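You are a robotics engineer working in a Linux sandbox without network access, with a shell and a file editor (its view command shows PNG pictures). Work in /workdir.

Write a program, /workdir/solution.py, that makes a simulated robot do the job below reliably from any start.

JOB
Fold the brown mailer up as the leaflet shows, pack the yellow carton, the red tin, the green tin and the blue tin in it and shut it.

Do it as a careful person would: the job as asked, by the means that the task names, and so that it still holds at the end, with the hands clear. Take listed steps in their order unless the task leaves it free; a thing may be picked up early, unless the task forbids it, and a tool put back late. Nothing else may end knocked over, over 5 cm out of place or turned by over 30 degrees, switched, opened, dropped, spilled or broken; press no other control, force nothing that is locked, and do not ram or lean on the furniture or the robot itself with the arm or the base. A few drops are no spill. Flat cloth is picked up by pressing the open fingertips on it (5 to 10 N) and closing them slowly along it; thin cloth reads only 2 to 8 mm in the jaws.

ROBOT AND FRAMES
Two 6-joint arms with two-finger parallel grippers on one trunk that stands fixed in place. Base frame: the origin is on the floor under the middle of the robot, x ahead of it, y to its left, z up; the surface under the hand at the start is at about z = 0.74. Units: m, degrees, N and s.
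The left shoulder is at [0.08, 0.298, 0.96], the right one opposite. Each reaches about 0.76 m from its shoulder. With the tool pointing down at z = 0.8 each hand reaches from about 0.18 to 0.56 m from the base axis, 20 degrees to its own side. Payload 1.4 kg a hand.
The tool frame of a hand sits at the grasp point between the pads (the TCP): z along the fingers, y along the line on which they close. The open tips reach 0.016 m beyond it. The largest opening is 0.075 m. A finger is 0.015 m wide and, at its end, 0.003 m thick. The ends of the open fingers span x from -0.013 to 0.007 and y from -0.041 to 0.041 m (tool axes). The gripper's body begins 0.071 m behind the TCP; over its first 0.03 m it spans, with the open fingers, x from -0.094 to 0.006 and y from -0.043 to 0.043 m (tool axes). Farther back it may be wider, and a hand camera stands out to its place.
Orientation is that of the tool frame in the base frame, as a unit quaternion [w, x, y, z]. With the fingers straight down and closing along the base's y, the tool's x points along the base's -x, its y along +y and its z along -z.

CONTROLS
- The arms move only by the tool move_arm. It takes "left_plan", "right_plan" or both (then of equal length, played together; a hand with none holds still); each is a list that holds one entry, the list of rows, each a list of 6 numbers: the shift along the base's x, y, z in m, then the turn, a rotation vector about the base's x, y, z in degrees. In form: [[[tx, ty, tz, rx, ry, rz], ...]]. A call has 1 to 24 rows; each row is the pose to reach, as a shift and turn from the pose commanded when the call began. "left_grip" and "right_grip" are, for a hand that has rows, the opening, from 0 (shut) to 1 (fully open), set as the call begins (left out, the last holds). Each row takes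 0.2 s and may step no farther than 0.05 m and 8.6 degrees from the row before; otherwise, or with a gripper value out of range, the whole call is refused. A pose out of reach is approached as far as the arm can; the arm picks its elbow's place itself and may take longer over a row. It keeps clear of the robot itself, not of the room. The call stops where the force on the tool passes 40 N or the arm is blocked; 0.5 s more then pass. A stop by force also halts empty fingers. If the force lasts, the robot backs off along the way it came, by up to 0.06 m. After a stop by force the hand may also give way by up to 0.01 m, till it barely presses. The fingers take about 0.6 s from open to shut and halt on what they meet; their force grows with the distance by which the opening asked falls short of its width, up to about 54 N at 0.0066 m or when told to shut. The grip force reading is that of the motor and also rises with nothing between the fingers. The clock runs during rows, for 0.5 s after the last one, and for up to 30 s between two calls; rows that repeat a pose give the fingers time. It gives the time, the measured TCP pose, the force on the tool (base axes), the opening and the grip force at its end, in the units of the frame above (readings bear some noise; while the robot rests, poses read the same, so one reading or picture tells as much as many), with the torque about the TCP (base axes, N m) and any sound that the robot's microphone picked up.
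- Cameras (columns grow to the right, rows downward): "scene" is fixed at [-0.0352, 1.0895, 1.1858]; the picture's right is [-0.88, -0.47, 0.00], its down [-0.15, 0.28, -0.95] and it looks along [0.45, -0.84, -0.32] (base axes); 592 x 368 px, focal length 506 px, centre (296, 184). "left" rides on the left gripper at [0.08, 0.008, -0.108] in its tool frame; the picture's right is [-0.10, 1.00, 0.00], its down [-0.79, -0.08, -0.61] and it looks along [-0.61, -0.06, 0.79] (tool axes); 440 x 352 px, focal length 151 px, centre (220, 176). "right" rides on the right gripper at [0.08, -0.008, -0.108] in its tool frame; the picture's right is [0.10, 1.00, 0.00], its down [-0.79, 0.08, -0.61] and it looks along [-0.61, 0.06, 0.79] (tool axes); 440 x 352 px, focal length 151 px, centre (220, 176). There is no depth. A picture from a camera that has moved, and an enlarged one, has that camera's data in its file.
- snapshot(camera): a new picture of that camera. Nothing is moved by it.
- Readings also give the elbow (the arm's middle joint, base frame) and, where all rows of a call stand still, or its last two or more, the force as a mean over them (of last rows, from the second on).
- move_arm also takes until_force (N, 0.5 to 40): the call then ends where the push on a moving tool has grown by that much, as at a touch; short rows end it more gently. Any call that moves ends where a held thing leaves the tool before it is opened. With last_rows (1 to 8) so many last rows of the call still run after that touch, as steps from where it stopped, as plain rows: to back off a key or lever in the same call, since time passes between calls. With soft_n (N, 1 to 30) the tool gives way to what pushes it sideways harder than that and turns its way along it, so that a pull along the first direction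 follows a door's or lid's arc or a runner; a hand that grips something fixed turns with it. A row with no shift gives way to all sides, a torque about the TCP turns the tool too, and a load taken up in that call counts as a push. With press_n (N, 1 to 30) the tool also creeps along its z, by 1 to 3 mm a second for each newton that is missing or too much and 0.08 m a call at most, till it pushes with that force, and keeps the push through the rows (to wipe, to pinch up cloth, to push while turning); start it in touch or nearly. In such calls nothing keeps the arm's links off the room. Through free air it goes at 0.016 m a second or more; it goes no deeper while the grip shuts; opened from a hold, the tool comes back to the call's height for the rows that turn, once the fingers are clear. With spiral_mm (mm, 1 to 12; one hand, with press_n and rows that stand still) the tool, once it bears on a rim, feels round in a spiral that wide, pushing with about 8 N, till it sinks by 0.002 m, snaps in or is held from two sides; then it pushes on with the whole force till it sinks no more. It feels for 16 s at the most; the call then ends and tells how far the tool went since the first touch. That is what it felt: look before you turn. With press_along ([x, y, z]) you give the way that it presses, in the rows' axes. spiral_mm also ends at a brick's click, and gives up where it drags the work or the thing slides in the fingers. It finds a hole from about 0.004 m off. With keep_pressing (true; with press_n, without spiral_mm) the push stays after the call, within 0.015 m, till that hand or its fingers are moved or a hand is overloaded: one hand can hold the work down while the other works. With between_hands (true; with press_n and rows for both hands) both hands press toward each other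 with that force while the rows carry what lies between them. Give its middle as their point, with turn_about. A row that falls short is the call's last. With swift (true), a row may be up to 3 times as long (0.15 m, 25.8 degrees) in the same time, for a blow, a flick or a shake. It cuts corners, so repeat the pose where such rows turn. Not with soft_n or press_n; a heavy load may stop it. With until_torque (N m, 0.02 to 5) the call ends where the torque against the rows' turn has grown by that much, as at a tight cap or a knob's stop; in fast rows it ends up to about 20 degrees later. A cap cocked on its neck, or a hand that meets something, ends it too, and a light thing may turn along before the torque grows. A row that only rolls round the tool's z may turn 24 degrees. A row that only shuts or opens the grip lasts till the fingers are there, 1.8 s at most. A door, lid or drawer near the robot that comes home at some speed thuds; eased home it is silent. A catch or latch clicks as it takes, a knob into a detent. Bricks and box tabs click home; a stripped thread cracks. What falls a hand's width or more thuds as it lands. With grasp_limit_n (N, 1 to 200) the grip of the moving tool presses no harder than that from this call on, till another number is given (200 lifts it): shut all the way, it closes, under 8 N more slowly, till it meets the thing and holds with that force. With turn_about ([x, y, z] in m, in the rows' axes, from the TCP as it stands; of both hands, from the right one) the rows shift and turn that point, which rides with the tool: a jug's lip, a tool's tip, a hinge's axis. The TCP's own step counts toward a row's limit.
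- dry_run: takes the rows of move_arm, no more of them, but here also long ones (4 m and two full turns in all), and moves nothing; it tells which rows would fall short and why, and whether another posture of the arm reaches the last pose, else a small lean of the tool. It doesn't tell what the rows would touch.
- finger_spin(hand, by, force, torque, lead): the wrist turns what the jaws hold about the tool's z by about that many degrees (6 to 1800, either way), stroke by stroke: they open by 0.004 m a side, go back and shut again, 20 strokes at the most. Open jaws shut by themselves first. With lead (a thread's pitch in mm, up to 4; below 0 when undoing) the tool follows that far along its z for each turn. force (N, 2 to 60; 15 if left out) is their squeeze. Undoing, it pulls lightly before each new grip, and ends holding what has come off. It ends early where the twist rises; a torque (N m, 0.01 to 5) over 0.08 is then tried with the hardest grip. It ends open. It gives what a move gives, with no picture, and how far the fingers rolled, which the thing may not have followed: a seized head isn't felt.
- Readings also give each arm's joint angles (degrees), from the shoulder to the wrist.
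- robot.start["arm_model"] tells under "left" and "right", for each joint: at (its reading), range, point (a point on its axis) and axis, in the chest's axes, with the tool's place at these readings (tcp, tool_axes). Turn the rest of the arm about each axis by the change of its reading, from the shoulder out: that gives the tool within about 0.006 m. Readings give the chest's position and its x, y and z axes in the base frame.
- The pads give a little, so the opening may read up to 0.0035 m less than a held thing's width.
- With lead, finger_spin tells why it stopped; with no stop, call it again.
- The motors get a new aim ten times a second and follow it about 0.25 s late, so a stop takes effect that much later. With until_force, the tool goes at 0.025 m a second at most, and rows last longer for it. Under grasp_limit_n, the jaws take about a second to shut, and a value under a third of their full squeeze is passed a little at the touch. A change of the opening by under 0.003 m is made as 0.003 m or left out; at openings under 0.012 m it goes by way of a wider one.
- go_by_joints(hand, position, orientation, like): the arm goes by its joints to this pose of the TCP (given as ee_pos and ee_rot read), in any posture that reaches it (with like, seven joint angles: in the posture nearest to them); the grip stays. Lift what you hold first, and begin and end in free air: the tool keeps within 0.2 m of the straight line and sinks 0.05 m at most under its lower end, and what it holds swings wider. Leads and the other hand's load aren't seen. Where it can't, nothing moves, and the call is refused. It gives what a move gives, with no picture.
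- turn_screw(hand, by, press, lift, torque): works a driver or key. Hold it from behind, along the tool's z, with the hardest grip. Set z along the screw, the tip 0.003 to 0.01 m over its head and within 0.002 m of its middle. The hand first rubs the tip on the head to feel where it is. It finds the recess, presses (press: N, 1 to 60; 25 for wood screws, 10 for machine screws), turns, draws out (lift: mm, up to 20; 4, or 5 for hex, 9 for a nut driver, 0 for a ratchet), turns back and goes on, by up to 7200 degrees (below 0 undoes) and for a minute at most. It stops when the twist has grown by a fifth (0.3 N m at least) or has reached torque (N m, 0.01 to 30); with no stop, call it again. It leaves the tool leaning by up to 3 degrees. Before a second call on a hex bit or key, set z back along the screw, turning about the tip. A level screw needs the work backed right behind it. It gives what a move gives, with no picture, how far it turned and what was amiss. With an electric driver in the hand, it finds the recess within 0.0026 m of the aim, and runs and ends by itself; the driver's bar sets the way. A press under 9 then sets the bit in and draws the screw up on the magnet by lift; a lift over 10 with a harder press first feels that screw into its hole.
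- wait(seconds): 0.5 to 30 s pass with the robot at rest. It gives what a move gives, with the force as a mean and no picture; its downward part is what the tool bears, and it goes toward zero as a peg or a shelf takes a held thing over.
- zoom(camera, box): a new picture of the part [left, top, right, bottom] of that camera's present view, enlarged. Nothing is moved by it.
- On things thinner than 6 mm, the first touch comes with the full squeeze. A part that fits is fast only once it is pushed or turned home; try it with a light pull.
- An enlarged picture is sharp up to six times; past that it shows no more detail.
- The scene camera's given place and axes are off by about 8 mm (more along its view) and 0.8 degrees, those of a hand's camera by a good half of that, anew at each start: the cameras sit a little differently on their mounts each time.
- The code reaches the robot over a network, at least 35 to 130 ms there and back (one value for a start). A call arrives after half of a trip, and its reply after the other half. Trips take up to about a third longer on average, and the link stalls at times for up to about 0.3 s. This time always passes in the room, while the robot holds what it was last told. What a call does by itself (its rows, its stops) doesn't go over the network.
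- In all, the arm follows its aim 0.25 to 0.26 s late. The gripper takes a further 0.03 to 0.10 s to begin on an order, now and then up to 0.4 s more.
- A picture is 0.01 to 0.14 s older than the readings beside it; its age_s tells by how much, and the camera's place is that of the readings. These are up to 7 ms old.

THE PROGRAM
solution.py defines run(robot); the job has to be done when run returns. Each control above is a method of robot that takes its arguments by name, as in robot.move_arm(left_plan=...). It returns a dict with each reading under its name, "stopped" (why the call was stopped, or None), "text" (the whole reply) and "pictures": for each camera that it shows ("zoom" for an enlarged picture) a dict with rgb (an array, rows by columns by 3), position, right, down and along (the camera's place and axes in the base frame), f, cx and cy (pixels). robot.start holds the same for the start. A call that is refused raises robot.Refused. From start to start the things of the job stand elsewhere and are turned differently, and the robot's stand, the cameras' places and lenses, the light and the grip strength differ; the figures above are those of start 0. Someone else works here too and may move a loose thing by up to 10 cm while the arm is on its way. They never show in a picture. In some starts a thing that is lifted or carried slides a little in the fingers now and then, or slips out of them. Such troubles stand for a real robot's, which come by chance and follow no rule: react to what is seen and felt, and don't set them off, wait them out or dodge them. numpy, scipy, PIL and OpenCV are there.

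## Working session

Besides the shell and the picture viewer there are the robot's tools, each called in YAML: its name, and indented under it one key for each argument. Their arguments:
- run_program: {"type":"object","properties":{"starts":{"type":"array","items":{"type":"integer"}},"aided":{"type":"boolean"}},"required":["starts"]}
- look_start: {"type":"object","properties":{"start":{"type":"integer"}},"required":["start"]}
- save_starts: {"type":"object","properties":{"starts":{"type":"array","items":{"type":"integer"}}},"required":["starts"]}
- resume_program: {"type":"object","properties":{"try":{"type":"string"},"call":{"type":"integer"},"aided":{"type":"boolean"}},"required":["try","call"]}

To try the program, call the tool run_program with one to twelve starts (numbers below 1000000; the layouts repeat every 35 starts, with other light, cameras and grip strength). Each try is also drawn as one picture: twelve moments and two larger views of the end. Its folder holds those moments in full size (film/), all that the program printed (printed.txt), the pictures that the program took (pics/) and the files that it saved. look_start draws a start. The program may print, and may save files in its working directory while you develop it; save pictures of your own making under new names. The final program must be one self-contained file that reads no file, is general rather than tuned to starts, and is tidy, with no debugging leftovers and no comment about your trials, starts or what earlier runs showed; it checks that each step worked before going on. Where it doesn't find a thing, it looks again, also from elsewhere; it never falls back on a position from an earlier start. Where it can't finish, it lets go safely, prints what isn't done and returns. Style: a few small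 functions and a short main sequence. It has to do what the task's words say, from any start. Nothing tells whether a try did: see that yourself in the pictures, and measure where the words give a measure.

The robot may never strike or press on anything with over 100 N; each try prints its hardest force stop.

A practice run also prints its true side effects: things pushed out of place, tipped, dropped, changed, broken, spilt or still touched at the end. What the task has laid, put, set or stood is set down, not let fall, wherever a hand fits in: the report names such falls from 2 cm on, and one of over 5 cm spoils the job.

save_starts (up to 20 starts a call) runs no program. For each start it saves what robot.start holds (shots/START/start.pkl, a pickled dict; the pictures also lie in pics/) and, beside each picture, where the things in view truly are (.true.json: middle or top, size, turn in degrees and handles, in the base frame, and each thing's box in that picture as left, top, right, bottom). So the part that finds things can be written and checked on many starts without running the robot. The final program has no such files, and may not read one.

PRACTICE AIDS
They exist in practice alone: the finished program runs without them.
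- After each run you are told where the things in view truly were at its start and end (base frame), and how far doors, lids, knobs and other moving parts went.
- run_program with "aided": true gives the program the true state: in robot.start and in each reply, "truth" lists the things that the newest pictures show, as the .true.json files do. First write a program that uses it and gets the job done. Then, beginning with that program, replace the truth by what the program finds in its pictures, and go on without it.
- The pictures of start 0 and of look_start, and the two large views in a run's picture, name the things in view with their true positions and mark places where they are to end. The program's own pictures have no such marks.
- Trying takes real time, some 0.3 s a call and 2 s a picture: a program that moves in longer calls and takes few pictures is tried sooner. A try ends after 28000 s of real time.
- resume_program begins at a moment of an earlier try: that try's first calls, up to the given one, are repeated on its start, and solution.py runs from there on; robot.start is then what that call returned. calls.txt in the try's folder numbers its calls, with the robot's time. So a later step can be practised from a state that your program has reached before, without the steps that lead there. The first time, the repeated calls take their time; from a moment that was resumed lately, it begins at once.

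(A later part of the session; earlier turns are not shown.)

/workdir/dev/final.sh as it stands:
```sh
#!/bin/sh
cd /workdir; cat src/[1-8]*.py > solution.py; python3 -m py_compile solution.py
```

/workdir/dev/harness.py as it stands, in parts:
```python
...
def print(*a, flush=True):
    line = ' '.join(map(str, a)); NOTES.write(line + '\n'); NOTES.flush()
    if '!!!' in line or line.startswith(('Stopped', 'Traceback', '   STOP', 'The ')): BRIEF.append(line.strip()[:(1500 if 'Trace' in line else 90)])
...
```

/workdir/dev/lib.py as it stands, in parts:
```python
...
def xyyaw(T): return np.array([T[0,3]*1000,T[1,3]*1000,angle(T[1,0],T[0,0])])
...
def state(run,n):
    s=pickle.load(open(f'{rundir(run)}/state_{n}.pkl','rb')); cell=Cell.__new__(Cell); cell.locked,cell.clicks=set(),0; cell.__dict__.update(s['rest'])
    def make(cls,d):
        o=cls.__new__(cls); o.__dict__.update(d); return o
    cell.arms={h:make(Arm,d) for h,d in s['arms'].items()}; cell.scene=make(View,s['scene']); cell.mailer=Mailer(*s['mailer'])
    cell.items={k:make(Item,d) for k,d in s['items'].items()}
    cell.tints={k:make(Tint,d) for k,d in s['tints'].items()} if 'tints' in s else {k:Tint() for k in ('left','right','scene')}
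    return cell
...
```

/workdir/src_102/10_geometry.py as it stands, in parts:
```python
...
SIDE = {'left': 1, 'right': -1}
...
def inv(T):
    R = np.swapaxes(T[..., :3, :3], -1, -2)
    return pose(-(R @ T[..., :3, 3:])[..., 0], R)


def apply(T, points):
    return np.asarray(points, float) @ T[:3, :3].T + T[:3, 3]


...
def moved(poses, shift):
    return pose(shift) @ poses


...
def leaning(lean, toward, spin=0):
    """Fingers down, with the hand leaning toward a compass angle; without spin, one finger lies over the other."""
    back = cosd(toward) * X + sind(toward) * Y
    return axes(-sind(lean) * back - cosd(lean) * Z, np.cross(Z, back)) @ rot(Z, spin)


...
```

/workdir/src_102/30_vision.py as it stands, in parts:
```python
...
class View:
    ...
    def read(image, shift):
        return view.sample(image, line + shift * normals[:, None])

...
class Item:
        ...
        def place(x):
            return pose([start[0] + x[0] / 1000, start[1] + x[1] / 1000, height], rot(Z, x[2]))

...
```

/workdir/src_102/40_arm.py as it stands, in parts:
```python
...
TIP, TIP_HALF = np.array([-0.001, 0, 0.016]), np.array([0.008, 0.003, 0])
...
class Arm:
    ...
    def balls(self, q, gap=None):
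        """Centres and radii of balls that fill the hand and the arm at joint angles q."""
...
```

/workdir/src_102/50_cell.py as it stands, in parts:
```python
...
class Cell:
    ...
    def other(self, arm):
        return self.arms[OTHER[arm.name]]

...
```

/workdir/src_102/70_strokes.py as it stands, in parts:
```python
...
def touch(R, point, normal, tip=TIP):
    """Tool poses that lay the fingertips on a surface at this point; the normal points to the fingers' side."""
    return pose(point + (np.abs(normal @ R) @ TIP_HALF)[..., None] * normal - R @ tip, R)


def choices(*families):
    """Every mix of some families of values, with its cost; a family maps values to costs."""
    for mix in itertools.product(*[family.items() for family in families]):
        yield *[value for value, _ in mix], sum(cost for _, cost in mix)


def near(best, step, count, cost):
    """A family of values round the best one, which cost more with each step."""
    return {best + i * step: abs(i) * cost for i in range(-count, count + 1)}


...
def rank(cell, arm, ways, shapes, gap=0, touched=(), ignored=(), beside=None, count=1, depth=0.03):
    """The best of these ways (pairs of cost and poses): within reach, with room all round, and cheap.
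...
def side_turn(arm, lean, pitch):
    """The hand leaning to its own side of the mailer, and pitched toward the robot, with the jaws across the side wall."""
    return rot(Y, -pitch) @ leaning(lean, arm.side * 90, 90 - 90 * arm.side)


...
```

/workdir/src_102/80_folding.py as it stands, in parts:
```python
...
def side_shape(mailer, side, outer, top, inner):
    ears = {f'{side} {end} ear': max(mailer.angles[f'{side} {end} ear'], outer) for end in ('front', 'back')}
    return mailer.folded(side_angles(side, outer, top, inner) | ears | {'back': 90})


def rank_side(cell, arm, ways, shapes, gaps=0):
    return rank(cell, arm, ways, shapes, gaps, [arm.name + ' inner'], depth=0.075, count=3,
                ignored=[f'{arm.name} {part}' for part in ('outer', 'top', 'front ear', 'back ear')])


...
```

```bash
cd /workdir; cat src/40_arm.py src/20_mailer.py; cat dev/lib.py; cat dev/e2.py dev/e3.py; cat /tmp/n.sh
```

```text
# ---------------------------------------------------------------- one arm: its true pose and the room it takes

TIP, TIP_HALF = np.array([-0.001, 0, 0.016]), np.array([0.008, 0.003, 0])
FULL_GAP = 0.075
SOFTNESS = np.array([0.12, 0.14, 0.22, 2.6, 2.8, 2.5])  # degrees that a joint gives way for each N m
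LEAST_ELBOW = 34  # a straighter arm strays from its way
MOST_LEAD = np.array([0.7, 0.8, 1.0, 4.5, 4.5, 3.0])


def finger_balls():
    """Balls (x, y, z, radius) that fill one finger, with its pad on y = 0."""
    balls = []
    for up, thick, wide in [(2, 4, 13), (6, 4, 17), (10, 4, 20), (15, 5, 25), (20, 5, 29), (26, 6, 34), (33, 8, 40),
                            (42, 12, 48), (53, 17, 60), (68, 22, 95)]:
        count = int(np.ceil((wide - thick) / max(thick, 5))) + 1
        balls += [(x, max(thick / 2 - 1, 0), 16 - up, thick / 2) for x in np.linspace(6 - thick / 2, 6 - wide + thick / 2, count)]
    return np.array(balls) / 1000


FINGER = finger_balls()
HAND = np.array([(x, y, -76, 14) for x in (-8, -32, -56, -80) for y in (-26, 0, 26)]
                + [(-44, 0, z, 31) for z in (-105, -135, -165)] + [(-80, 0, -100, 16), (90, 0, -120, 22)]
                + [(x, 0, -120, 11) for x in (0, 20, 40, 60)]) / 1000


def hand_balls(gap):
    finger = FINGER + [0, gap / 2, 0, 0]
    return np.vstack([finger, finger * [1, -1, 1, 1], HAND])


class Arm:
    """The motors' readings of an arm, and the corrections that turn them into its true pose."""

    def __init__(self, name, start):
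        self.name, self.side = name, SIDE[name]
        self.read(start)
        self.slacken()
        self.command = self.reading
        self.mount = inv(self.reading) @ stated_pose(start['pictures'][name])
        self.eye = self.mount
        self.errors = np.zeros(18)
        self.load = np.zeros((0, 4))

    def slacken(self):
        """Aim at where the arm is, with no push."""
        self.goal, self.lead, self.push, self.push_at = self.q, np.zeros(6), np.zeros(3), TIP

    def read(self, reply):
        w, x, y, z = reply[self.name + '_ee_rot']
        self.reading = pose(reply[self.name + '_ee_pos'], Rotation.from_quat([x, y, z, w]).as_matrix())
        self.q = inverse(self.side, self.reading)
        self.gap = reply[self.name + '_finger_gap']

    def ends(self, errors):
        """Corrections at the shoulder and at the hand."""
        shoulder = pose([0.06, 0.3 * self.side, 0.96])
        return shoulder @ small(errors[6:12]) @ inv(shoulder), small(errors[12:]) @ self.mount @ inv(self.eye)

    def tool_at(self, q, errors=None):
        errors = self.errors if errors is None else errors
        base, hand = self.ends(errors)
        return base @ forward(self.side, q + errors[:6])[0] @ hand

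    def joints_for(self, tools):
        base, hand = self.ends(self.errors)
        return inverse(self.side, inv(base) @ tools @ inv(hand)) - self.errors[:6]

    @property
    def tool(self):
        return self.tool_at(self.q)

    @property
    def aim(self):
        return self.tool_at(self.goal)

    @property
    def tip(self):
        return apply(self.tool, TIP)

    @property
    def camera(self):
        return self.tool @ self.eye

    @property
    def parked(self):
        return pose([0.27, 0.35 * self.side - 0.04, 0.98], rot(Z, -55 * self.side) @ DOWN)

    def parked_balls(self):
        return coarse(self.balls(self.joints_for(self.parked)))

    def commands(self, q):
        """Poses to ask for, so that the soft joints stand at q while the hand exerts its push."""
        points = forward(self.side, q[:, None] + np.eye(7, 6) * 0.01)[0] @ np.r_[self.push_at, 1]
        torques = (points[:, :6, :3] - points[:, 6:, :3]) @ self.push / np.radians(0.01)
        q = q + self.lead + SOFTNESS * torques
        return forward(self.side, q + np.maximum(LEAST_ELBOW - q[:, 2:3], 0) * [0, -0.49, 1, -0.51, 0, 0])[0]

    def balls(self, q, gap=None):
        """Centres and radii of balls that fill the hand and the arm at joint angles q."""
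        tools, joints = self.tool_at(q), forward(self.side, q + self.errors[:6])[1]
        hand = np.vstack([hand_balls(self.gap if gap is None else gap), self.load])
        centres = [hand[:, :3] @ np.swapaxes(tools[..., :3, :3], -1, -2) + tools[..., None, :3, 3]]
        radii = [hand[:, 3]]
        for i, (count, radius) in enumerate([(4, 0.042), (7, 0.037), (2, 0.035)]):
            share = np.linspace(0 if i else 0.3, 1, count, endpoint=False)[:, None]
            centres.append(joints[..., i, None, :] * (1 - share) + joints[..., i + 1, None, :] * share)
            radii.append([radius] * count)
        motor = unit(np.cross(joints[..., 3, :] - joints[..., 2, :], arm_plane(self.side, q[..., 0])[1]))
        centres.append((joints[..., 3, :] + 0.052 * motor)[..., None, :])
        return np.concatenate(centres, -2), np.concatenate(radii + [[0.038]])


def box_distance(points, low, high):
    return np.linalg.norm(np.maximum(np.maximum(np.array(low) - points, points - np.array(high)), 0), axis=-1)


def ball_gaps(first, second):
    """Least gap between each posture's balls and a second, fixed set of balls."""
    (centres, radii), (others, sizes) = first, second
    square = dot(centres, centres)[..., None] + dot(others, others) - 2 * centres @ others.T
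    return (np.sqrt(np.maximum(square, 0)) - sizes - radii[:, None]).min((-1, -2))


def coarse(balls):
    """The same balls without most of the small ones in the fingers."""
    centres, radii = balls
    keep = (radii > 0.005) | (np.arange(len(radii)) % 4 == 0)
    return centres[..., keep, :], np.maximum(radii[keep], 0.006)


# ---------------------------------------------------------------- the mailer as a tree of hinged panels

CARD = 0.0028


class Panel:
    """A convex piece of the flat blank (mm; x runs from front to lid, y to the left), hinged along its first edge."""

    def __init__(self, parent, outline, creases=(0,), mirror=(1, 1)):
        self.parent, self.creases = parent, creases
        self.outline = np.c_[np.array(outline) * mirror / 1000, np.full(len(outline), CARD / 2)]
        self.edges = np.roll(self.outline, -1, 0) - self.outline
        normals = unit(np.cross(self.edges, Z))
        self.normals = normals * np.sign(dot(normals, self.outline - self.outline.mean(0)))[:, None]
        self.hinge = self.outline[:2].mean(0)
        self.out = -self.normals[0]
        self.axis = np.cross(self.out, Z)

    def beyond(self, points):
        """How far points of the flat blank lie outside the outline (negative within)."""
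        return (points @ self.normals.T - dot(self.normals, self.outline)).max(-1)


def blank():
    wall = [(64, -100), (64, 100), (128.6, 100), (128.6, -100)]
    ear = [(127.3, 100), (66.8, 100), (67.5, 157), (70, 160.3), (111.5, 160.3), (125.5, 134)]
    tuck = [(253.3, -88), (253.3, 88), (296, 88), (308.5, 82.5), (313.8, 70), (313.8, -70), (308.5, -82.5), (296, -88)]
    wing = [(248.7, 91.6), (130.5, 91.6), (140, 114.6), (160, 133.6), (185, 148.4), (229, 148.4)]
    panels = {
        'base': Panel(None, [(-64, -103.2), (-64, 103.2), (64, 103.2), (64, -103.2)], (0, 1, 2, 3)),
        'front': Panel('base', wall, (0, 1, 3), (-1, 1)),
        'back': Panel('base', wall, (0, 1, 2, 3)),
        'lid': Panel('back', [(128.6, -91.6), (128.6, 91.6), (253.3, 91.6), (253.3, -91.6)], (0, 1, 2, 3)),
        'tuck': Panel('lid', tuck)}
    for name, s in SIDE.items():
        panels.update({
            name + ' front ear': Panel('front', ear, mirror=(-1, s)),
            name + ' back ear': Panel('back', ear, mirror=(1, s)),
            name + ' wing': Panel('lid', wing, mirror=(1, s)),
            name + ' outer': Panel('base', [(-65.3, 103.2), (65.3, 103.2), (65.3, 168.3), (-65.3, 168.3)], (0, 2), (1, s)),
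            name + ' top': Panel(name + ' outer', [(-62, 168.3), (62, 168.3), (62, 175.2), (-62, 175.2)], (0, 2), (1, s)),
            name + ' inner': Panel(name + ' top', [(-61.7, 175.2), (61.7, 175.2), (58.8, 238.5), (-58.8, 238.5)],
                                   mirror=(1, s))})
    return panels


PANELS = blank()
HINGES = list(PANELS)[1:]


def lineage(name):
    return [name] + lineage(PANELS[name].parent) if name != 'base' else []


class Mailer:
    """Where the mailer stands and how far each crease is folded (degrees)."""

    def __init__(self, place, angles=None):
        self.place = place
        self.angles = dict.fromkeys(HINGES, 0.0) | (angles or {})
        self.frames = {'base': place}
        for name in HINGES:
            panel = PANELS[name]
            self.frames[name] = self.frames[panel.parent] @ turn_about(panel.hinge, panel.axis, self.angles[name])

    def folded(self, angles):
        return Mailer(self.place, self.angles | angles)

    def at(self, place):
        return Mailer(place, self.angles)

    def slid(self, goal, count):
        return [self.at(blend(self.place, goal, share)) for share in np.linspace(0, 1, count)]

    def rim(self):
        frames = np.array(list(self.frames.values()))[EDGE_PANEL]
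        return (frames[:, :3, :3] @ EDGE_POINT[..., None])[..., 0] + frames[:, :3, 3]

    def point(self, name, along, out, above=0.0):
        """A point of a panel: along its hinge, out from it, and above its inner face."""
        panel = PANELS[name]
        return apply(self.frames[name], panel.hinge + along * np.abs(panel.axis) + out * panel.out + above * Z)

    def way(self, name, vector):
        return self.frames[name][:3, :3] @ vector

    def clearance(self, points, names=PANELS):
        """Distance from the points to the nearest of these panels."""
        least = np.full(points.shape[:-1], np.inf)
        for name in names:
            local = apply(inv(self.frames[name]), points)
            least = np.minimum(least, np.hypot(np.maximum(PANELS[name].beyond(local), 0), local[..., 2] - CARD / 2))
        return least - CARD / 2

    def hits(self, eye, points):
        """For each panel, where rays from the eye meet it: 1 at the given points, infinite for a miss."""
        shares = []
        for name, panel in PANELS.items():
            back = inv(self.frames[name])
            start, ray = apply(back, eye), (points - eye) @ back[:3, :3].T
            share = (CARD / 2 - start[2]) / (ray[:, 2] + 1e-12)
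            shares.append(np.where((share > 0) & (panel.beyond(start + share[:, None] * ray) < 0), share, np.inf))
        return np.array(shares).T


def edge_samples():
    """Points along all panel edges: panel number, place, outward normal, and whether the edge is a crease."""
    rows = []
    for number, panel in enumerate(PANELS.values()):
        for i, (start, edge, normal) in enumerate(zip(panel.outline, panel.edges, panel.normals)):
            length = np.linalg.norm(edge)
            for step in np.arange(0.004, length - 0.003, 0.004):
                p = start + edge * step / length
                notch, tab = p[0] < -0.128 and abs(p[1]) < 0.013, abs(p[1]) > 0.238 and 0.019 < abs(p[0]) < 0.05
                if not notch and not tab:
                    rows.append((number, p, normal, i in panel.creases))
    return [np.array(column) for column in zip(*rows)]


EDGE_PANEL, EDGE_POINT, EDGE_NORMAL, EDGE_CREASE = edge_samples()
CARRIES = np.array([[hinge in lineage(name) for hinge in HINGES] for name in PANELS])
import glob,pickle,json,sys,os
for f in sorted(glob.glob('/workdir/src/*.py')): exec(open(f).read())
from PIL import Image
np.set_printoptions(precision=2,suppress=True,linewidth=200)
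def rundir(run):
    return sorted(glob.glob('/workdir/runs/*'))[-1] if run=='last' else sorted(glob.glob('/workdir/runs/'+run+'*'))[0]
def load(run='last'):
    return pickle.load(open(rundir(run)+'/log.pkl','rb'))
def shot(s):
    d=pickle.load(open(f'/workdir/shots/{s}/start.pkl','rb')); T={}
    for c in ('scene','left','right'):
        for t in json.load(open(f'/workdir/shots/{s}/pics/000_{c}.true.json'))['things']: T[t['name']]=t
    return d,T
def xyyaw(T): return np.array([T[0,3]*1000,T[1,3]*1000,angle(T[1,0],T[0,0])])
def why_not(cell, arm, ways, shapes, gap=0, touched=(), ignored=(), beside=None, count=1, depth=0.03, top=6):
    cost, tools = (np.array(column) for column in zip(*ways)); joints = arm.joints_for(tools); reach = joint_room(joints).min(1)
    keep=np.nonzero(reach>3)[0][:1500]; print(len(ways),'ways',len(keep),'in reach; best reach',reach.max())
    if not len(keep):
        i=reach.argmax(); print(joints[i]); return []
    cats={}
    for step,shape in enumerate(shapes):
        centres, radii = balls = arm.balls(joints[keep, step], np.broadcast_to(gap,len(shapes))[step])
        back = np.r_[np.tile(TIP[2] - FINGER[:, 2], 2), np.ones(len(radii) - 2 * len(FINGER))]
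        g={'fixed':cell.fixed_gaps(balls),'table':(centres[..., 2] - TABLE - radii)[:, back > 0.03].min(1) * 2}
        for n in PANELS:
            if n in ignored: continue
            m=back>depth if n in touched else back>-1
            g[n]=(shape.clearance(centres[:,m],[n])-radii[m]).min(1)
        if beside is not None: g['beside']=(ball_gaps(coarse(balls), beside) - 0.014) / 2
        for k,v in g.items(): cats[k,step]=v
    keys=list(cats); A=np.array([cats[k] for k in keys])*1000
    for j in np.argsort(-A.min(0))[:top]:
        o=np.argsort(A[:,j])[:4]; print(keep[j],'cost',cost[keep[j]],'reach %.0f'%reach[keep[j]],tools[keep[j],0,:3,2],tools[keep[j],0,:3,0],[(keys[i],round(A[i,j],1)) for i in o])
    return []
def state(run,n):
    s=pickle.load(open(f'{rundir(run)}/state_{n}.pkl','rb')); cell=Cell.__new__(Cell); cell.locked,cell.clicks=set(),0; cell.__dict__.update(s['rest'])
    def make(cls,d):
        o=cls.__new__(cls); o.__dict__.update(d); return o
    cell.arms={h:make(Arm,d) for h,d in s['arms'].items()}; cell.scene=make(View,s['scene']); cell.mailer=Mailer(*s['mailer'])
    cell.items={k:make(Item,d) for k,d in s['items'].items()}
    cell.tints={k:make(Tint,d) for k,d in s['tints'].items()} if 'tints' in s else {k:Tint() for k in ('left','right','scene')}
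    return cell
def fmt(a): return ' '.join(f'{k}={v:.0f}' for k,v in a.items() if abs(v)>1.5)
def take_over(spy):
    cell = restore(spy, '/workdir/runs/103_start28/state_786.pkl')
    r = spy.wait(seconds=0.5)
    for a in cell.arms.values():
        a.read(r); a.command = a.reading; a.slacken()
        print(a.name, 'gap', a.gap * 1000, 'F', a.force, 'grip', r[a.name + '_gripper_force'])
    peek(cell, 'at resume', width=0.3)
    t = true_place(spy.truth); cell.mailer = cell.mailer.at(on_table(t[0] / 1000 + ERR[0], t[1] / 1000 + ERR[1], t[2] + ERR[2]))
    for h in SIDE:
        cell.view(cell.arms[h]); print(h, fmt(true_angles(spy.truth)), 'tip', apply(inv(cell.mailer.place), cell.arms[h].tip) * 1000, 'z', cell.arms[h].tool[:3, 2] * 100, 'x', cell.arms[h].tool[:3, 0] * 100)
    return cell
def free_hands(cell):
    L, R = cell.arms['left'], cell.arms['right']
    let_go(cell, L, 0.08 * Z, 0.03); peek(cell, 'left off')
    let_go(cell, R, -0.08 * R.tool[:3, 2]); peek(cell, 'right off')
    for a in (L, R):
        cell.follow(a, [moved(a.aim, 0.05 * Z)])
        x, y, z, w = Rotation.from_matrix(a.reading[:3, :3]).as_quat(); goal = moved(a.reading, 0.01 * Z)
        a.read(cell.robot.go_by_joints(hand=a.name, position=goal[:3, 3].tolist(), orientation=[w, x, y, z])); a.command = goal; a.slacken()
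    cell.mailer = cell.mailer.folded(side_angles('left', 52, 44, 65))
    cell.inspect({n: (20, 110) for n in side_angles('left', 0, 0, 0)})
def experiment(spy):
    cell = take_over(spy)
    free_hands(cell)
    once(cell, step('roll over the left side'))
ERR = (-0.0038, -0.006, -0.7)
def squeeze_side(cell, stroke):
    arm, tool = stroke.arm, stroke.tools[-1]
    foot = apply(tool, TIP + arm.side * stroke.gaps[-1] / 2 * Y)
    for lean in (0, 9, -2, 8, -2, 7, -2, 6):
        if arm.gap > 0.0115:
            R = tool[:3, :3] @ rot(X, arm.side * lean)
            cell.follow(arm, [pose(foot - R @ (TIP + arm.side * (arm.gap / 2 - 0.002) * Y), R)], pace=0.004, grip=0, rest=3, grasp_limit_n=28)
    cell.follow(arm, [tool], grip=0, rest=5, grasp_limit_n=40)
    along = apply(inv(stroke.place) @ tool, TIP)[0]
    for L, N in ((0.022, 40), (0.014, 40), (0.035, 30)):
        if cell.clicks >= 2: break
        high = moved(tool, (TABLE + 0.067 - L - apply(tool, TIP)[2]) * Z)
        cell.follow(arm, [arm.aim], grip=0.014, rest=3, grasp_limit_n=200)
        cell.follow(arm, [high], rest=1)
        cell.follow(arm, [high], grip=0, rest=6, grasp_limit_n=N)
        for a in (7, 14, 21, 28, 10, 0):
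            R = rot(stroke.place[:3, 0], arm.side * a) @ tool[:3, :3]
            g = (0.0084 + L * sind(a)) / cosd(a)
            out = np.sign(R[:, 1] @ stroke.place[:3, 1] * arm.side) * Y
            corner = apply(high, TIP + 0.0042 * out - L / tool[2, 2] * -Z)
            arm.push = -6 * Z
            cell.follow(arm, [pose(corner - R @ (TIP + g / 2 * out + L / tool[2, 2] * Z), R)], pace=0.004, rest=2)
            print('      rock', L, a, arm.force, apply(inv(cell.mailer.place), arm.tip) * 1000, arm.tool[:3, 2] * 100)
        arm.push = np.zeros(3)
    return True
def experiment(spy):
    cell = take_over(spy)
    free_hands(cell)
    once(cell, step('roll over the left side'))
sed -n "$2,\$p" runs/$1*/notes.txt | sed 's/RFE=[0-9]* *//; s/RBE=[0-9]* *//; s/LBE=[0-9]* *//; s/LFE=[0-9]* *//; s/peek [a-z_]* //' | cut -c1-140
```

```bash
cd /workdir; sh dev/final.sh; cmp solution.py dev/solution_102.py && echo identical; cat src/10_geometry.py | sed -n 1,192p | grep -n "^def \|^[A-Z_]* =" ; sed -n '/^def leaning/,/^$/p' src/10_geometry.py; cat dev/harness.py dev/res.py dev/pk.py; ls runs/101_start43* | head -40
```

```text
identical
17:SIDE = {'left': 1, 'right': -1}
18:OTHER = {'left': 'right', 'right': 'left'}
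19:TABLE = 0.74
29:def unit(v):
34:def dot(a, b):
38:def sind(deg):
42:def cosd(deg):
46:def angle(y, x):
50:def rot(axis, deg):
54:def rotvec(R):
58:def pose(p=(0, 0, 0), R=np.eye(3)):
65:def small(x):
70:def inv(T):
75:def apply(T, points):
79:def turn_about(point, axis, deg):
84:def offset(A, B):
89:def shifted(A, step):
93:def distance(A, B):
98:def within(A, B, shift, turn):
102:def moved(poses, shift):
106:def blend(A, B, share):
110:def in_steps(rows, shift, turn):
119:def on_table(x, y, yaw):
123:def axes(z, x_hint):
129:def leaning(lean, toward, spin=0):
135:DOWN = axes(-Z, -X)
141:WRIST = np.array([-0.0441, 0, -0.1665])
142:JOINT_RANGE = np.array([[-148, 173], [-88, 118], [37, 175], [-88, 88], [2, 178], [-118, 118]], float)
145:def arm_plane(side, swing):
150:def forward(side, q):
164:def inverse(side, T):
182:def own_room(q):
190:def joint_room(q):
def leaning(lean, toward, spin=0):
    """Fingers down, with the hand leaning toward a compass angle; without spin, one finger lies over the other."""
    back = cosd(toward) * X + sind(toward) * Y
    return axes(-sind(lean) * back - cosd(lean) * Z, np.cross(Z, back)) @ rot(Z, spin)



import pickle, time, traceback, os, sys
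np.set_printoptions(precision=1, suppress=True, linewidth=200)
LOG = []
T0 = time.time()
say, NOTES, BRIEF = print, open('notes.txt', 'w'), []
def print(*a, flush=True):
    line = ' '.join(map(str, a)); NOTES.write(line + '\n'); NOTES.flush()
    if '!!!' in line or line.startswith(('Stopped', 'Traceback', '   STOP', 'The ')): BRIEF.append(line.strip()[:(1500 if 'Trace' in line else 90)])
TRUE_NAMES = {'front wall': 'front', 'back wall': 'back', 'lid': 'lid'}
for _s in SIDE:
    TRUE_NAMES.update({_s + ' front ear': _s + ' front ear', _s + ' back ear': _s + ' back ear', _s + ' lid wing': _s + ' wing',
                       _s + ' outer wall': _s + ' outer', _s + ' wall top': _s + ' top', _s + ' inner wall': _s + ' inner'})
def short(n): return ''.join(w[0] for w in n.split()).upper() if ' ' in n else n
def true_angles(truth):
    return {TRUE_NAMES.get(t['name'][13:], 'tuck'): t['now'] for t in truth or [] if 'now' in t}
def xyyaw(T): return np.array([T[0, 3] * 1000, T[1, 3] * 1000, angle(T[1, 0], T[0, 0])])
def fmt(a, least=1.5): return ' '.join(f'{short(k)}={v:.0f}' for k, v in a.items() if abs(v) > least)
def true_place(truth):
    m = [t for t in truth or [] if t['name'] == 'brown mailer']
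    return (np.array([m[0]['centre'][0] * 1000, m[0]['centre'][1] * 1000, (m[0]['yaw'] + 270) % 360 - 180, m[0]['centre'][2] * 1000, m[0]['tilt']])) if m else None
def callers(n=3, skip=2):
    f = sys._getframe(skip); names = []
    while f and len(names) < n:
        if f.f_code.co_name not in ('follow', 'follow_both', 'play', 'call') and not f.f_code.co_name.startswith(('<', '_')): names.append(f.f_code.co_name)
        f = f.f_back
    return '<'.join(names)
class Spy:
    def __init__(self, robot):
        self._r, self.start, self.Refused, self.n, self.cell, self.truth, self.waited = robot, robot.start, robot.Refused, 0, None, None, 0
    def __getattr__(self, name):
        def call(**kw):
            t = time.time(); r = getattr(self._r, name)(**kw); self.n += 1; self.waited += time.time() - t
            if r.get('pictures'): self.truth = r.get('truth')
            c = self.cell
            for line in r['text'].split('\n'):
                if any(w in line for w in ('click', 'thud', 'crack', 'sound', 'heard')): print('   SOUND', self.n, line, callers())
                if 'out of reach' in line and not r['stopped']: print('   REACH', self.n, line[:170], callers())
            if r['stopped']: print('   STOP', self.n, r['stopped'][:130], callers())
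            e = dict(n=self.n, name=name, kw=kw, r={k: v for k, v in r.items() if k not in ('pictures', 'text')})
            if c is not None and r.get('pictures') and c.mailer is not None and c.scene is not None:
                e['pic'] = [{k: v for k, v in p.items() if k != 'rgb'} for p in r['pictures'].values()][0]
                e['cams'] = {h: a.camera for h, a in c.arms.items()} | {'scene': c.scene.camera}
                e['mailer'] = (c.mailer.place, dict(c.mailer.angles)); e['q'] = {h: a.q for h, a in c.arms.items()}
            LOG.append(e)
            return r
        return call
def state_of(cell):
    scene = {k: v for k, v in cell.scene.__dict__.items() if k not in ('rgb', 'warmth', 'tone')}; scene['card'] = scene['card'].astype(np.int8)
    return dict(arms={h: dict(a.__dict__) for h, a in cell.arms.items()}, n=cell.robot.n, mailer=(cell.mailer.place, cell.mailer.angles),
                scene=scene, tints={k: dict(v.__dict__) for k, v in cell.tints.items()}, items={k: dict(v.__dict__) for k, v in cell.items.items()},
                rest={k: v for k, v in cell.__dict__.items() if k not in ('robot', 'arms', 'scene', 'mailer', 'items', 'tints')})
def mark(cell, name):
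    pickle.dump(state_of(cell), open(f'state_{cell.robot.n}.pkl', 'wb')); print(f'== {cell.robot.n} {name}  (real {time.time() - T0:.0f}, waited {cell.robot.waited:.0f})', flush=True)
def restore(spy, path):
    s = pickle.load(open(path, 'rb')); cell = Cell.__new__(Cell); cell.locked, cell.clicks = set(), 0; cell.__dict__.update(s['rest']); cell.robot = spy; spy.n = s['n']
    def make(cls, d):
        o = cls.__new__(cls); o.__dict__.update(d); return o
    cell.arms = {h: make(Arm, d) for h, d in s['arms'].items()}; cell.scene = make(View, s['scene']); cell.mailer = Mailer(*s['mailer'])
    cell.tints = {k: make(Tint, d) for k, d in s['tints'].items()} if 'tints' in s else {k: Tint() for k in ('left', 'right', 'scene')}
    cell.items = {k: make(Item, d) for k, d in s['items'].items()}; spy.cell = cell
    return cell
def recent_truth(k=3):
    t = {}
    for e in LOG[-k:]:
        if 'pic' in e: t.update({x['name']: x for x in e['r'].get('truth') or []})
    return list(t.values())
def peek(cell, tag, p=None, width=0.42):
    s = cell.scene; p = cell.mailer.place[:3, 3] + [0, 0, 0.05] if p is None else p
    u, v = s.project(p); w = s.f * width / apply(inv(s.camera), p)[2] / 2; h = w * 368 / 592
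    u = np.clip(u, w, 592 - w); v = np.clip(v, h, 368 - h)
    cell.robot.zoom(camera='scene', box=[int(u - w), int(v - h), int(u + w), int(v + h)]); t = cell.robot.truth
    print(f'   [{cell.robot.n}] {tag}: {true_place(t)} {fmt(true_angles(t))}')
def wrap(owner, name):
    def deco(f):
        old = getattr(owner, name) if owner else globals()[name]
        def _new(*a, **k): return f(old, *a, **k)
        setattr(owner, name, _new) if owner else globals().__setitem__(name, _new)
    return deco
@wrap(Cell, 'play')
def _(old, self, postures, grip=None, **o):
    try:
        return old(self, postures, grip, **o)
    finally:
        with open('trace.txt', 'a') as t:
            for a in postures:
                tip = apply(inv(self.mailer.place), a.tip) * 1000
                t.write(f'{self.robot.n} {a.name[0]} n{len(postures[a])} tip{tip} miss{offset(a.aim, a.tool)[:3] * 1000} F{a.force} gap {a.gap * 1000:.1f} lead{a.lead} {callers()}\n')
@wrap(Arm, 'read')
def _(old, self, reply):
    old(self, reply); self.force = np.array(reply[self.name + '_wrist_force'])
@wrap(Cell, '__init__')
def _(old, self, robot):
    old(self, robot); robot.cell = self
SHARE = [0]
@wrap(None, 'table_share')
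def _(old, views, m):
    SHARE[0] = old(views, m)
    if SHARE[0] > 0.06: print(f'   poor fit {SHARE[0]:.3f}', xyyaw(m.place), fmt(m.angles))
    return SHARE[0]
@wrap(Cell, 'look')
def _(old, self, changes=()):
    was = {k: i.place for k, i in self.items.items()}
    v = old(self, changes)
    for k, i in self.items.items():
        if i.place is not was[k]: print('   item seen elsewhere', k, xyyaw(was[k]), xyyaw(i.place))
    pass; M = self.mailer; t = recent_truth(); ta = true_angles(t); tp = true_place(t)
    ang = ' '.join(f'{short(k)}={a:.0f}' + (f'({ta[k]:.0f})' if k in ta else '') for k, a in M.angles.items()
                   if (k in (changes or {}) or k in ta and abs(a - ta[k]) > 3.5 or not ta and changes and k in self.loose))
    print(f'   [{self.robot.n}] {callers(2)} {xyyaw(M.place)} err {None if tp is None else xyyaw(M.place) - tp[:3]} n{getattr(M, "agree", 0)} s{SHARE[0]:.3f} {ang}')
    return v
@wrap(Fold, 'do')
def _(old, self, cell, s, h):
    mark(cell, f'{self.what} {s.arm.name} {s.score:.0f}' + (f'/{h.score:.0f}' if h else ''))
    ok = old(self, cell, s, h)
    if not ok or isinstance(self, Latch) and cell.clicks < 2: print('   !!! NOT DONE', self.what, cell.robot.n)
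    return ok
@wrap(None, 'withdraw')
def _(old, cell, arm):
    print('   !!! withdraw', arm.name, repr(sys.exc_info()[1])); return old(cell, arm)
@wrap(None, 'bring')
def _(old, cell, goal):
    mark(cell, f'bring {xyyaw(goal)}'); return old(cell, goal)
@wrap(None, 'rehearse')
def _(old, cell, folds, place):
    n = old(cell, folds, place)
    if n < len(folds): print('   rehearsal', xyyaw(place), 'fails at', folds[n].what)
    return n
@wrap(None, 'move_item')
def _(old, cell, name, targets, arrived):
    mark(cell, f'move {name} {xyyaw(cell.items[name].place)} -> {xyyaw(targets[0][1]) if targets else None}'); return old(cell, name, targets, arrived)
@wrap(None, 'back_off')
def _(old, cell):
    print('   !!! back_off', cell.robot.n, repr(sys.exc_info()[1])); return old(cell)
@wrap(None, 'not_packed')
def _(old, cell):
    m = old(cell); print('   !!! not packed' if m else '   all packed', m); return m
@wrap(None, 'plan_move')
def _(old, cell, name, targets):
    take, put = old(cell, name, targets); print(*((f'   plan {take.arm.name} {take.score:.0f} {put.score:.0f}', take.tools[0][:3, 2], put.tools[0][:3, 2]) if take else ['   !!! no plan'])); return take, put
@wrap(None, 'locate')
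def _(old, cell, names, first=None):
    n = cell.robot.n; old(cell, names, first); t = {x['name']: x for x in recent_truth(cell.robot.n - n)}
    print(f'   [{cell.robot.n}] located', *[f'{k} {xyyaw(cell.items[k].place)}' + (f' err {(cell.items[k].place[:2, 3] - t[k]["centre"][:2]) * 1000} z {t[k]["centre"][2]:.3f} tilt {t[k].get("tilt")}' if k in t else '') for k in names])
@wrap(None, 'lower')
def _(old, cell, arm, tool):
    ok = old(cell, arm, tool)
    if not ok: print('   !!! lower failed', cell.robot.n, offset(arm.tool, tool)[:3] * 1000)
    return ok
@wrap(None, 'learn_arms')
def _(old, cell):
    ok = old(cell); print('   learnt', len(ok), cell.robot.n, xyyaw(cell.mailer.place), *[f'\n     {a.errors} {(a.eye - a.mount)[:3, 3] * 1000}' for a in cell.arms.values()]); return ok
@wrap(None, 'eye_by_fingertips')
def _(old, cell, arm):
    e = old(cell, arm); print('   eye', arm.name, cell.robot.n, None if e is None else (e - arm.mount[:3, 3]) * 1000); return e
@wrap(None, 'calibrate')
def _(old, cell):
    old(cell); mark(cell, f'calibrated leaflet {xyyaw(cell.leaflet)} table {np.array(cell.table) * 1000}')
main = run
def run(robot):
    spy = Spy(robot)
    try:
        experiment(spy)
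    except Exception:
        print(traceback.format_exc(limit=-6))
    finally:
        print(f'== end {spy.n} real {time.time() - T0:.0f} waited {spy.waited:.0f} cpu {time.process_time():.0f}')
        say(*BRIEF[-8:], f'end {spy.n} real {time.time() - T0:.0f} cpu {time.process_time():.0f}', sep='\n')
        pickle.dump(LOG, open('log.pkl', 'wb'))
def resume(spy):
    import glob
    for p in sorted(glob.glob('/workdir/dev/points/*.pkl')):
        key, path = pickle.load(open(p, 'rb')); pic = list(spy.start['pictures'].values())[0]
        if np.allclose(key, [*pic['position'], pic['f'], pic['cx'], pic['cy']], atol=1e-4):
            cell = restore(spy, path); print('== resumed', path); return cell
    raise Exception('no point')
def tail(n=3):
    NOTES.flush(); BRIEF.clear()
def step(what): return [f for f in END_WALLS + SIDE_WALLS + FLAPS + LID if f.what == what][0]
def once(cell, fold):
    plan = fold.plan(cell)
    if plan is None: print('   !!! no plan', fold.what); return False
    return fold.do(cell, *plan[1:])
@wrap(Cell, 'shove')
def _(old, self, *a, **k):
    old(self, *a, **k); who = callers(1, 3)
    if who in PEEK: peek(self, 'peek ' + who)
@wrap(Cell, 'follow')
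def _(old, self, *a, **k):
    r = old(self, *a, **k); who = sys._getframe(2).f_code.co_name
    if who in PEEK_FOLLOW: peek(self, f'peek {who} gap {a[0].gap * 1000:.1f}')
    return r
@wrap(None, 'let_go')
def _(old, cell, *a, **k):
    old(cell, *a, **k)
    if callers(1, 3) == 'roll_side': peek(cell, 'after roll_side')
PEEK, PEEK_FOLLOW = ('raise_side', 'roll_side', 'shut_lid'), ('squeeze_side',)
calls.txt
film
film.png
log.pkl
notes.txt
pics
printed.txt
solution.py
state_1006.pkl
state_1032.pkl
state_1069.pkl
state_1097.pkl
state_1140.pkl
state_1185.pkl
state_1209.pkl
state_190.pkl
state_218.pkl
state_242.pkl
state_266.pkl
state_302.pkl
state_332.pkl
state_367.pkl
state_399.pkl
state_461.pkl
state_486.pkl
state_510.pkl
state_541.pkl
state_57.pkl
state_575.pkl
state_610.pkl
state_645.pkl
state_665.pkl
state_69.pkl
state_701.pkl
state_756.pkl
state_784.pkl
state_812.pkl
state_850.pkl
state_906.pkl
state_930.pkl
```

```bash
cd /workdir; grep -H "== .*roll over" runs/101_*/notes.txt runs/103_*/notes.txt | cut -c1-110; cat > dev/feasD.py <<'E'
exec(open('/workdir/dev/lib.py').read())
import time,re
def ridge_ways(cell, arm, side, shape, beside, why=False):
    ways = []
    for along, lean, toward, spin, cost in choices(near(0, 0.016, 3, 0.5), near(25, 10, 3, 1), near(0, 30, 3, 0), near(0, 30, 6, 0)):
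        if lean < 0: continue
        tool = touch(shape.place[:3, :3] @ leaning(lean, arm.side * 90 + toward, spin), apply(shape.place, [along, side * 0.097, 0.068]), Z)
        ways.append((cost, [moved(tool, -0.003 * Z), moved(tool, 0.02 * Z)]))
    n = [k for k in SIDE if SIDE[k] == side][0]
    f = why_not if why else rank
    return f(cell, arm, ways, [shape] * 2, ignored=[f'{n} {p}' for p in ('outer', 'top', 'inner', 'front ear', 'back ear')], beside=beside)
for f in sorted(glob.glob('/workdir/runs/101_*/notes.txt'))[:int(sys.argv[1])] + glob.glob('/workdir/runs/103_start28/notes.txt'):
    run = f.split('/')[3]
    for n, side in re.findall(r'== (\d+) roll over the (\w+)', open(f).read())[:2]:
        cell = state(run, int(n)); arm = cell.arms[side]; other = cell.other(arm)
        shape = side_shape(cell.mailer, side, 90, 90, 90)
        print(run, n, side, xyyaw(cell.mailer.place))
        for depth in (0.048, 0.03):
          for along, pitch in ((0, 0), (0.025, 0), (-0.025, 0), (0.025, -14), (-0.025, 14), (-0.025, 28), (-0.04, 28)):
            R = shape.place[:3, :3] @ side_turn(arm, 0, pitch)
            keep = touch(R, apply(shape.place, [along, arm.side * 0.0998, 0.067 - depth]), Z)
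            k = rank_side(cell, arm, [(0, [keep])], [shape], 0.013) if 0 else rank(cell, arm, [(0, [keep])], [shape], 0.013, ignored=[f'{side} {p}' for p in ('outer', 'top', 'inner', 'front ear', 'back ear')])
            if not k: print('   ', depth, along, pitch, 'no keep'); continue
            t = time.time(); s = ridge_ways(cell, other, arm.side, shape, k[0].balls())
            print('   ', depth, along, pitch, 'keep %.0f' % k[0].score, *([ '%.1f' % s[0].score, apply(inv(shape.place) @ s[0].tools[0], TIP) * 1000, shape.place[:3, :3].T @ s[0].tools[0][:3, 2], shape.place[:3, :3].T @ s[0].tools[0][:3, 0]] if s else ['none']), '%.1fs' % (time.time() - t))
E
python3 dev/feasD.py 2
```

```text
runs/101_start105/notes.txt:== 683 roll over the left side left -1/-0  (real 1310, waited 791)
runs/101_start105/notes.txt:== 837 roll over the right side right -1/4  (real 1512, waited 964)
runs/101_start43/notes.txt:== 701 roll over the left side left -1/4  (real 1358, waited 829)
runs/101_start43/notes.txt:== 850 roll over the right side right -1/4  (real 1571, waited 997)
runs/101_start44/notes.txt:== 789 roll over the left side left -1/-0  (real 1441, waited 920)
runs/101_start44/notes.txt:== 940 roll over the right side right -1/5  (real 1668, waited 1102)
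runs/101_start45/notes.txt:== 728 roll over the left side left -1/-1  (real 1386, waited 830)
runs/101_start45/notes.txt:== 890 roll over the right side right -1/5  (real 1619, waited 1013)
runs/101_start46/notes.txt:== 685 roll over the left side left -1/2  (real 1202, waited 788)
runs/101_start46/notes.txt:== 844 roll over the right side right -1/4  (real 1429, waited 983)
runs/101_start47/notes.txt:== 698 roll over the left side left -1/4  (real 1367, waited 833)
runs/101_start47/notes.txt:== 858 roll over the right side right -1/4  (real 1599, waited 1013)
runs/101_start48/notes.txt:== 712 roll over the left side left -1/-0  (real 1372, waited 833)
runs/101_start48/notes.txt:== 874 roll over the right side right -1/4  (real 1603, waited 1013)
runs/101_start49/notes.txt:== 805 roll over the left side left -1/2  (real 1723, waited 890)
runs/101_start49/notes.txt:== 965 roll over the right side right -1/4  (real 1945, waited 1084)
runs/101_start49/notes.txt:== 1024 roll over the right side right -3/4  (real 2039, waited 1175)
runs/101_start49/notes.txt:== 1083 roll over the right side right -1/3  (real 2118, waited 1249)
runs/101_start50/notes.txt:== 675 roll over the left side left -1/-0  (real 1328, waited 816)
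runs/101_start50/notes.txt:== 828 roll over the right side right -1/4  (real 1556, waited 992)
runs/101_start52/notes.txt:== 705 roll over the left side left -1/0  (real 1615, waited 762)
runs/101_start52/notes.txt:== 863 roll over the right side right -1/4  (real 1816, waited 937)
runs/101_start53/notes.txt:== 697 roll over the left side left -1/5  (real 1325, waited 818)
runs/101_start53/notes.txt:== 851 roll over the right side right -1/4  (real 1539, waited 987)
runs/101_start54/notes.txt:== 673 roll over the left side left -1/5  (real 1634, waited 766)
runs/101_start54/notes.txt:== 823 roll over the right side right -1/4  (real 1837, waited 943)
runs/103_start26/notes.txt:== 834 roll over the left side left -1/5  (real 1019, waited 825)
runs/103_start26/notes.txt:== 1265 roll over the right side right -1/4  (real 1422, waited 1185)
runs/103_start28/notes.txt:== 786 roll over the left side left -1/5  (real 988, waited 777)
runs/103_start28/notes.txt:== 972 roll over the right side right -1/4  (real 1173, waited 942)
runs/103_start63/notes.txt:== 778 roll over the left side left -1/5  (real 978, waited 760)
runs/103_start63/notes.txt:== 963 roll over the right side right -1/4  (real 1164, waited 929)
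101_start105 683 left [394.32 -70.61   0.14]
    0.048 0 0 no keep
    0.048 0.025 0 no keep
    0.048 -0.025 0 no keep
    0.048 0.025 -14 no keep
    0.048 -0.025 14 keep 12 none 1.1s
    0.048 -0.025 28 keep 7 none 1.0s
    0.048 -0.04 28 no keep
    0.03 0 0 no keep
    0.03 0.025 0 no keep
    0.03 -0.025 0 no keep
    0.03 0.025 -14 no keep
    0.03 -0.025 14 keep 12 none 1.0s
    0.03 -0.025 28 keep 12 none 1.0s
    0.03 -0.04 28 keep 2 none 1.0s
101_start105 837 right [391.83 -69.72  -0.59]
    0.048 0 0 no keep
    0.048 0.025 0 no keep
    0.048 -0.025 0 no keep
    0.048 0.025 -14 no keep
    0.048 -0.025 14 keep 12 none 0.7s
    0.048 -0.025 28 keep 6 none 0.7s
    0.048 -0.04 28 no keep
    0.03 0 0 no keep
    0.03 0.025 0 no keep
    0.03 -0.025 0 no keep
    0.03 0.025 -14 no keep
    0.03 -0.025 14 keep 12 none 0.7s
    0.03 -0.025 28 keep 12 none 0.7s
    0.03 -0.04 28 keep 1 none 0.7s
101_start43 701 left [391.83 -71.34   0.3 ]
    0.048 0 0 no keep
    0.048 0.025 0 no keep
    0.048 -0.025 0 no keep
    0.048 0.025 -14 no keep
    0.048 -0.025 14 keep 11 none 0.9s
    0.048 -0.025 28 keep 10 none 1.0s
    0.048 -0.04 28 no keep
    0.03 0 0 no keep
    0.03 0.025 0 no keep
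    0.03 -0.025 0 no keep
    0.03 0.025 -14 no keep
    0.03 -0.025 14 keep 12 none 0.9s
    0.03 -0.025 28 keep 12 none 0.9s
    0.03 -0.04 28 keep 5 none 0.9s
101_start43 850 right [392.77 -70.79   0.18]
    0.048 0 0 no keep
    0.048 0.025 0 no keep
    0.048 -0.025 0 no keep
    0.048 0.025 -14 no keep
    0.048 -0.025 14 keep 12 none 0.6s
    0.048 -0.025 28 keep 6 none 0.6s
    0.048 -0.04 28 no keep
    0.03 0 0 no keep
    0.03 0.025 0 no keep
    0.03 -0.025 0 no keep
    0.03 0.025 -14 no keep
    0.03 -0.025 14 keep 12 none 0.7s
    0.03 -0.025 28 keep 12 none 0.7s
    0.03 -0.04 28 keep 1 none 0.7s
103_start28 786 left [ 390.51 -110.18    0.15]
    0.048 0 0 no keep
    0.048 0.025 0 no keep
    0.048 -0.025 0 no keep
    0.048 0.025 -14 no keep
    0.048 -0.025 14 keep 12 none 1.0s
    0.048 -0.025 28 keep 12 none 1.0s
    0.048 -0.04 28 keep 1 none 1.1s
    0.03 0 0 no keep
    0.03 0.025 0 no keep
    0.03 -0.025 0 no keep
    0.03 0.025 -14 no keep
    0.03 -0.025 14 keep 12 none 0.9s
    0.03 -0.025 28 keep 12 none 1.0s
    0.03 -0.04 28 keep 4 none 0.9s
103_start28 972 right [ 383.37 -111.68   -1.23]
    0.048 0 0 no keep
    0.048 0.025 0 no keep
    0.048 -0.025 0 no keep
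    0.048 0.025 -14 no keep
    0.048 -0.025 14 keep 12 none 0.6s
    0.048 -0.025 28 keep 6 none 0.6s
    0.048 -0.04 28 no keep
    0.03 0 0 no keep
    0.03 0.025 0 no keep
    0.03 -0.025 0 no keep
    0.03 0.025 -14 no keep
    0.03 -0.025 14 keep 12 none 0.6s
    0.03 -0.025 28 keep 10 none 0.6s
    0.03 -0.04 28 no keep
```

```bash
cd /workdir; cat > dev/feasD2.py <<'E'
src=open('/workdir/dev/feasD.py').read().split("for f in sorted")[0]; exec(src)
cell = state('103_start28', 786); side='left'; arm = cell.arms[side]; other = cell.other(arm)
shape = side_shape(cell.mailer, side, 90, 90, 90)
ign=[f'{side} {p}' for p in ('outer', 'top', 'inner', 'front ear', 'back ear')]
print('alone', [(s.score, apply(inv(shape.place) @ s.tools[0], TIP) * 1000, s.tools[0][:3, 2], s.tools[0][:3, 0]) for s in ridge_ways(cell, other, 1, shape, None)])
for depth, along, pitch, lean in ((0.03,-0.025,28,0),(0.02,-0.035,35,0),(0.02,-0.035,35,12),(0.02,-0.03,45,12)):
    R = shape.place[:3, :3] @ side_turn(arm, lean, pitch)
    keep = touch(R, apply(shape.place, [along, arm.side * 0.0998, 0.067 - depth]), Z)
    k = rank(cell, arm, [(0, [keep])], [shape], 0.013, ignored=ign)
    print(depth, along, pitch, lean, k and k[0].score)
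    if k: ridge_ways(cell, other, 1, shape, k[0].balls(), why=True)
E
python3 dev/feasD2.py
```

```text
alone [(np.float64(12.0), array([ 0.  , 97.  , 68.56]), array([ 0.42,  0.  , -0.91]), array([ 0.79, -0.5 ,  0.37]))]
0.03 -0.025 28 0 12.0
3822 ways 1500 in reach; best reach 67.91861562672975
2601 cost 2.5 reach 21 [-0.36  0.61 -0.71] [-0.93 -0.13  0.35] [(('lid', 0), np.float64(-8.6)), (('lid', 1), np.float64(-7.8)), (('tuck', 1), np.float64(-7.0)), (('tuck', 0), np.float64(-5.8))]
2586 cost 2.5 reach 49 [ 0.35  0.61 -0.71] [-0.87  0.5  -0.  ] [(('beside', 0), np.float64(-9.7)), (('lid', 0), np.float64(-9.5)), (('beside', 1), np.float64(-9.5)), (('lid', 1), np.float64(-8.7))]
2574 cost 2.5 reach 49 [ 0.35  0.61 -0.71] [-0.87  0.5   0.  ] [(('beside', 0), np.float64(-9.7)), (('lid', 0), np.float64(-9.5)), (('beside', 1), np.float64(-9.5)), (('lid', 1), np.float64(-8.7))]
2119 cost 3.0 reach 38 [ 0.41  0.71 -0.57] [-0.87  0.5   0.  ] [(('beside', 1), np.float64(-10.5)), (('beside', 0), np.float64(-8.9)), (('lid', 0), np.float64(11.6)), (('lid', 1), np.float64(12.4))]
2131 cost 3.0 reach 38 [ 0.41  0.71 -0.57] [-0.87  0.5  -0.  ] [(('beside', 1), np.float64(-10.5)), (('beside', 0), np.float64(-8.9)), (('lid', 0), np.float64(11.6)), (('lid', 1), np.float64(12.4))]
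2130 cost 3.0 reach 40 [ 0.41  0.71 -0.57] [-0.89  0.18 -0.41] [(('beside', 1), np.float64(-11.0)), (('beside', 0), np.float64(-9.4)), (('lid', 0), np.float64(11.2)), (('lid', 1), np.float64(12.0))]
0.02 -0.035 35 0 0.6932744022420494
3822 ways 1500 in reach; best reach 67.91861562672975
2119 cost 3.0 reach 38 [ 0.41  0.71 -0.57] [-0.87  0.5   0.  ] [(('beside', 1), np.float64(-4.3)), (('beside', 0), np.float64(-1.4)), (('lid', 0), np.float64(11.6)), (('lid', 1), np.float64(12.4))]
2131 cost 3.0 reach 38 [ 0.41  0.71 -0.57] [-0.87  0.5  -0.  ] [(('beside', 1), np.float64(-4.3)), (('beside', 0), np.float64(-1.4)), (('lid', 0), np.float64(11.6)), (('lid', 1), np.float64(12.4))]
2130 cost 3.0 reach 40 [ 0.41  0.71 -0.57] [-0.89  0.18 -0.41] [(('beside', 1), np.float64(-7.0)), (('beside', 0), np.float64(-6.0)), (('lid', 0), np.float64(11.2)), (('lid', 1), np.float64(12.0))]
2601 cost 2.5 reach 21 [-0.36  0.61 -0.71] [-0.93 -0.13  0.35] [(('lid', 0), np.float64(-8.6)), (('lid', 1), np.float64(-7.8)), (('tuck', 1), np.float64(-7.0)), (('tuck', 0), np.float64(-5.8))]
2574 cost 2.5 reach 49 [ 0.35  0.61 -0.71] [-0.87  0.5   0.  ] [(('lid', 0), np.float64(-9.5)), (('beside', 1), np.float64(-8.8)), (('lid', 1), np.float64(-8.7)), (('beside', 0), np.float64(-3.8))]
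2586 cost 2.5 reach 49 [ 0.35  0.61 -0.71] [-0.87  0.5  -0.  ] [(('lid', 0), np.float64(-9.5)), (('beside', 1), np.float64(-8.8)), (('lid', 1), np.float64(-8.7)), (('beside', 0), np.float64(-3.8))]
0.02 -0.035 35 12 2.3214616708740303
3822 ways 1500 in reach; best reach 67.91861562672975
2040 cost 2.0 reach 45 [ 0.35  0.61 -0.71] [-0.87  0.5  -0.  ] [(('beside', 1), np.float64(-1.4)), (('beside', 0), np.float64(-0.1)), (('lid', 0), np.float64(6.5)), (('lid', 1), np.float64(7.3))]
2028 cost 2.0 reach 45 [ 0.35  0.61 -0.71] [-0.87  0.5   0.  ] [(('beside', 1), np.float64(-1.4)), (('beside', 0), np.float64(-0.1)), (('lid', 0), np.float64(6.5)), (('lid', 1), np.float64(7.3))]
2119 cost 3.0 reach 38 [ 0.41  0.71 -0.57] [-0.87  0.5   0.  ] [(('beside', 1), np.float64(-1.6)), (('beside', 0), np.float64(-0.2)), (('lid', 0), np.float64(11.6)), (('lid', 1), np.float64(12.4))]
2131 cost 3.0 reach 38 [ 0.41  0.71 -0.57] [-0.87  0.5  -0.  ] [(('beside', 1), np.float64(-1.6)), (('beside', 0), np.float64(-0.2)), (('lid', 0), np.float64(11.6)), (('lid', 1), np.float64(12.4))]
2130 cost 3.0 reach 40 [ 0.41  0.71 -0.57] [-0.89  0.18 -0.41] [(('beside', 1), np.float64(-1.6)), (('beside', 0), np.float64(-0.0)), (('lid', 0), np.float64(11.2)), (('lid', 1), np.float64(12.0))]
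2120 cost 3.0 reach 20 [ 0.41  0.71 -0.57] [-0.61  0.68  0.41] [(('beside', 1), np.float64(-1.7)), (('beside', 0), np.float64(-0.0)), (('lid', 0), np.float64(22.1)), (('lid', 1), np.float64(23.0))]
0.02 -0.03 45 12 []
```

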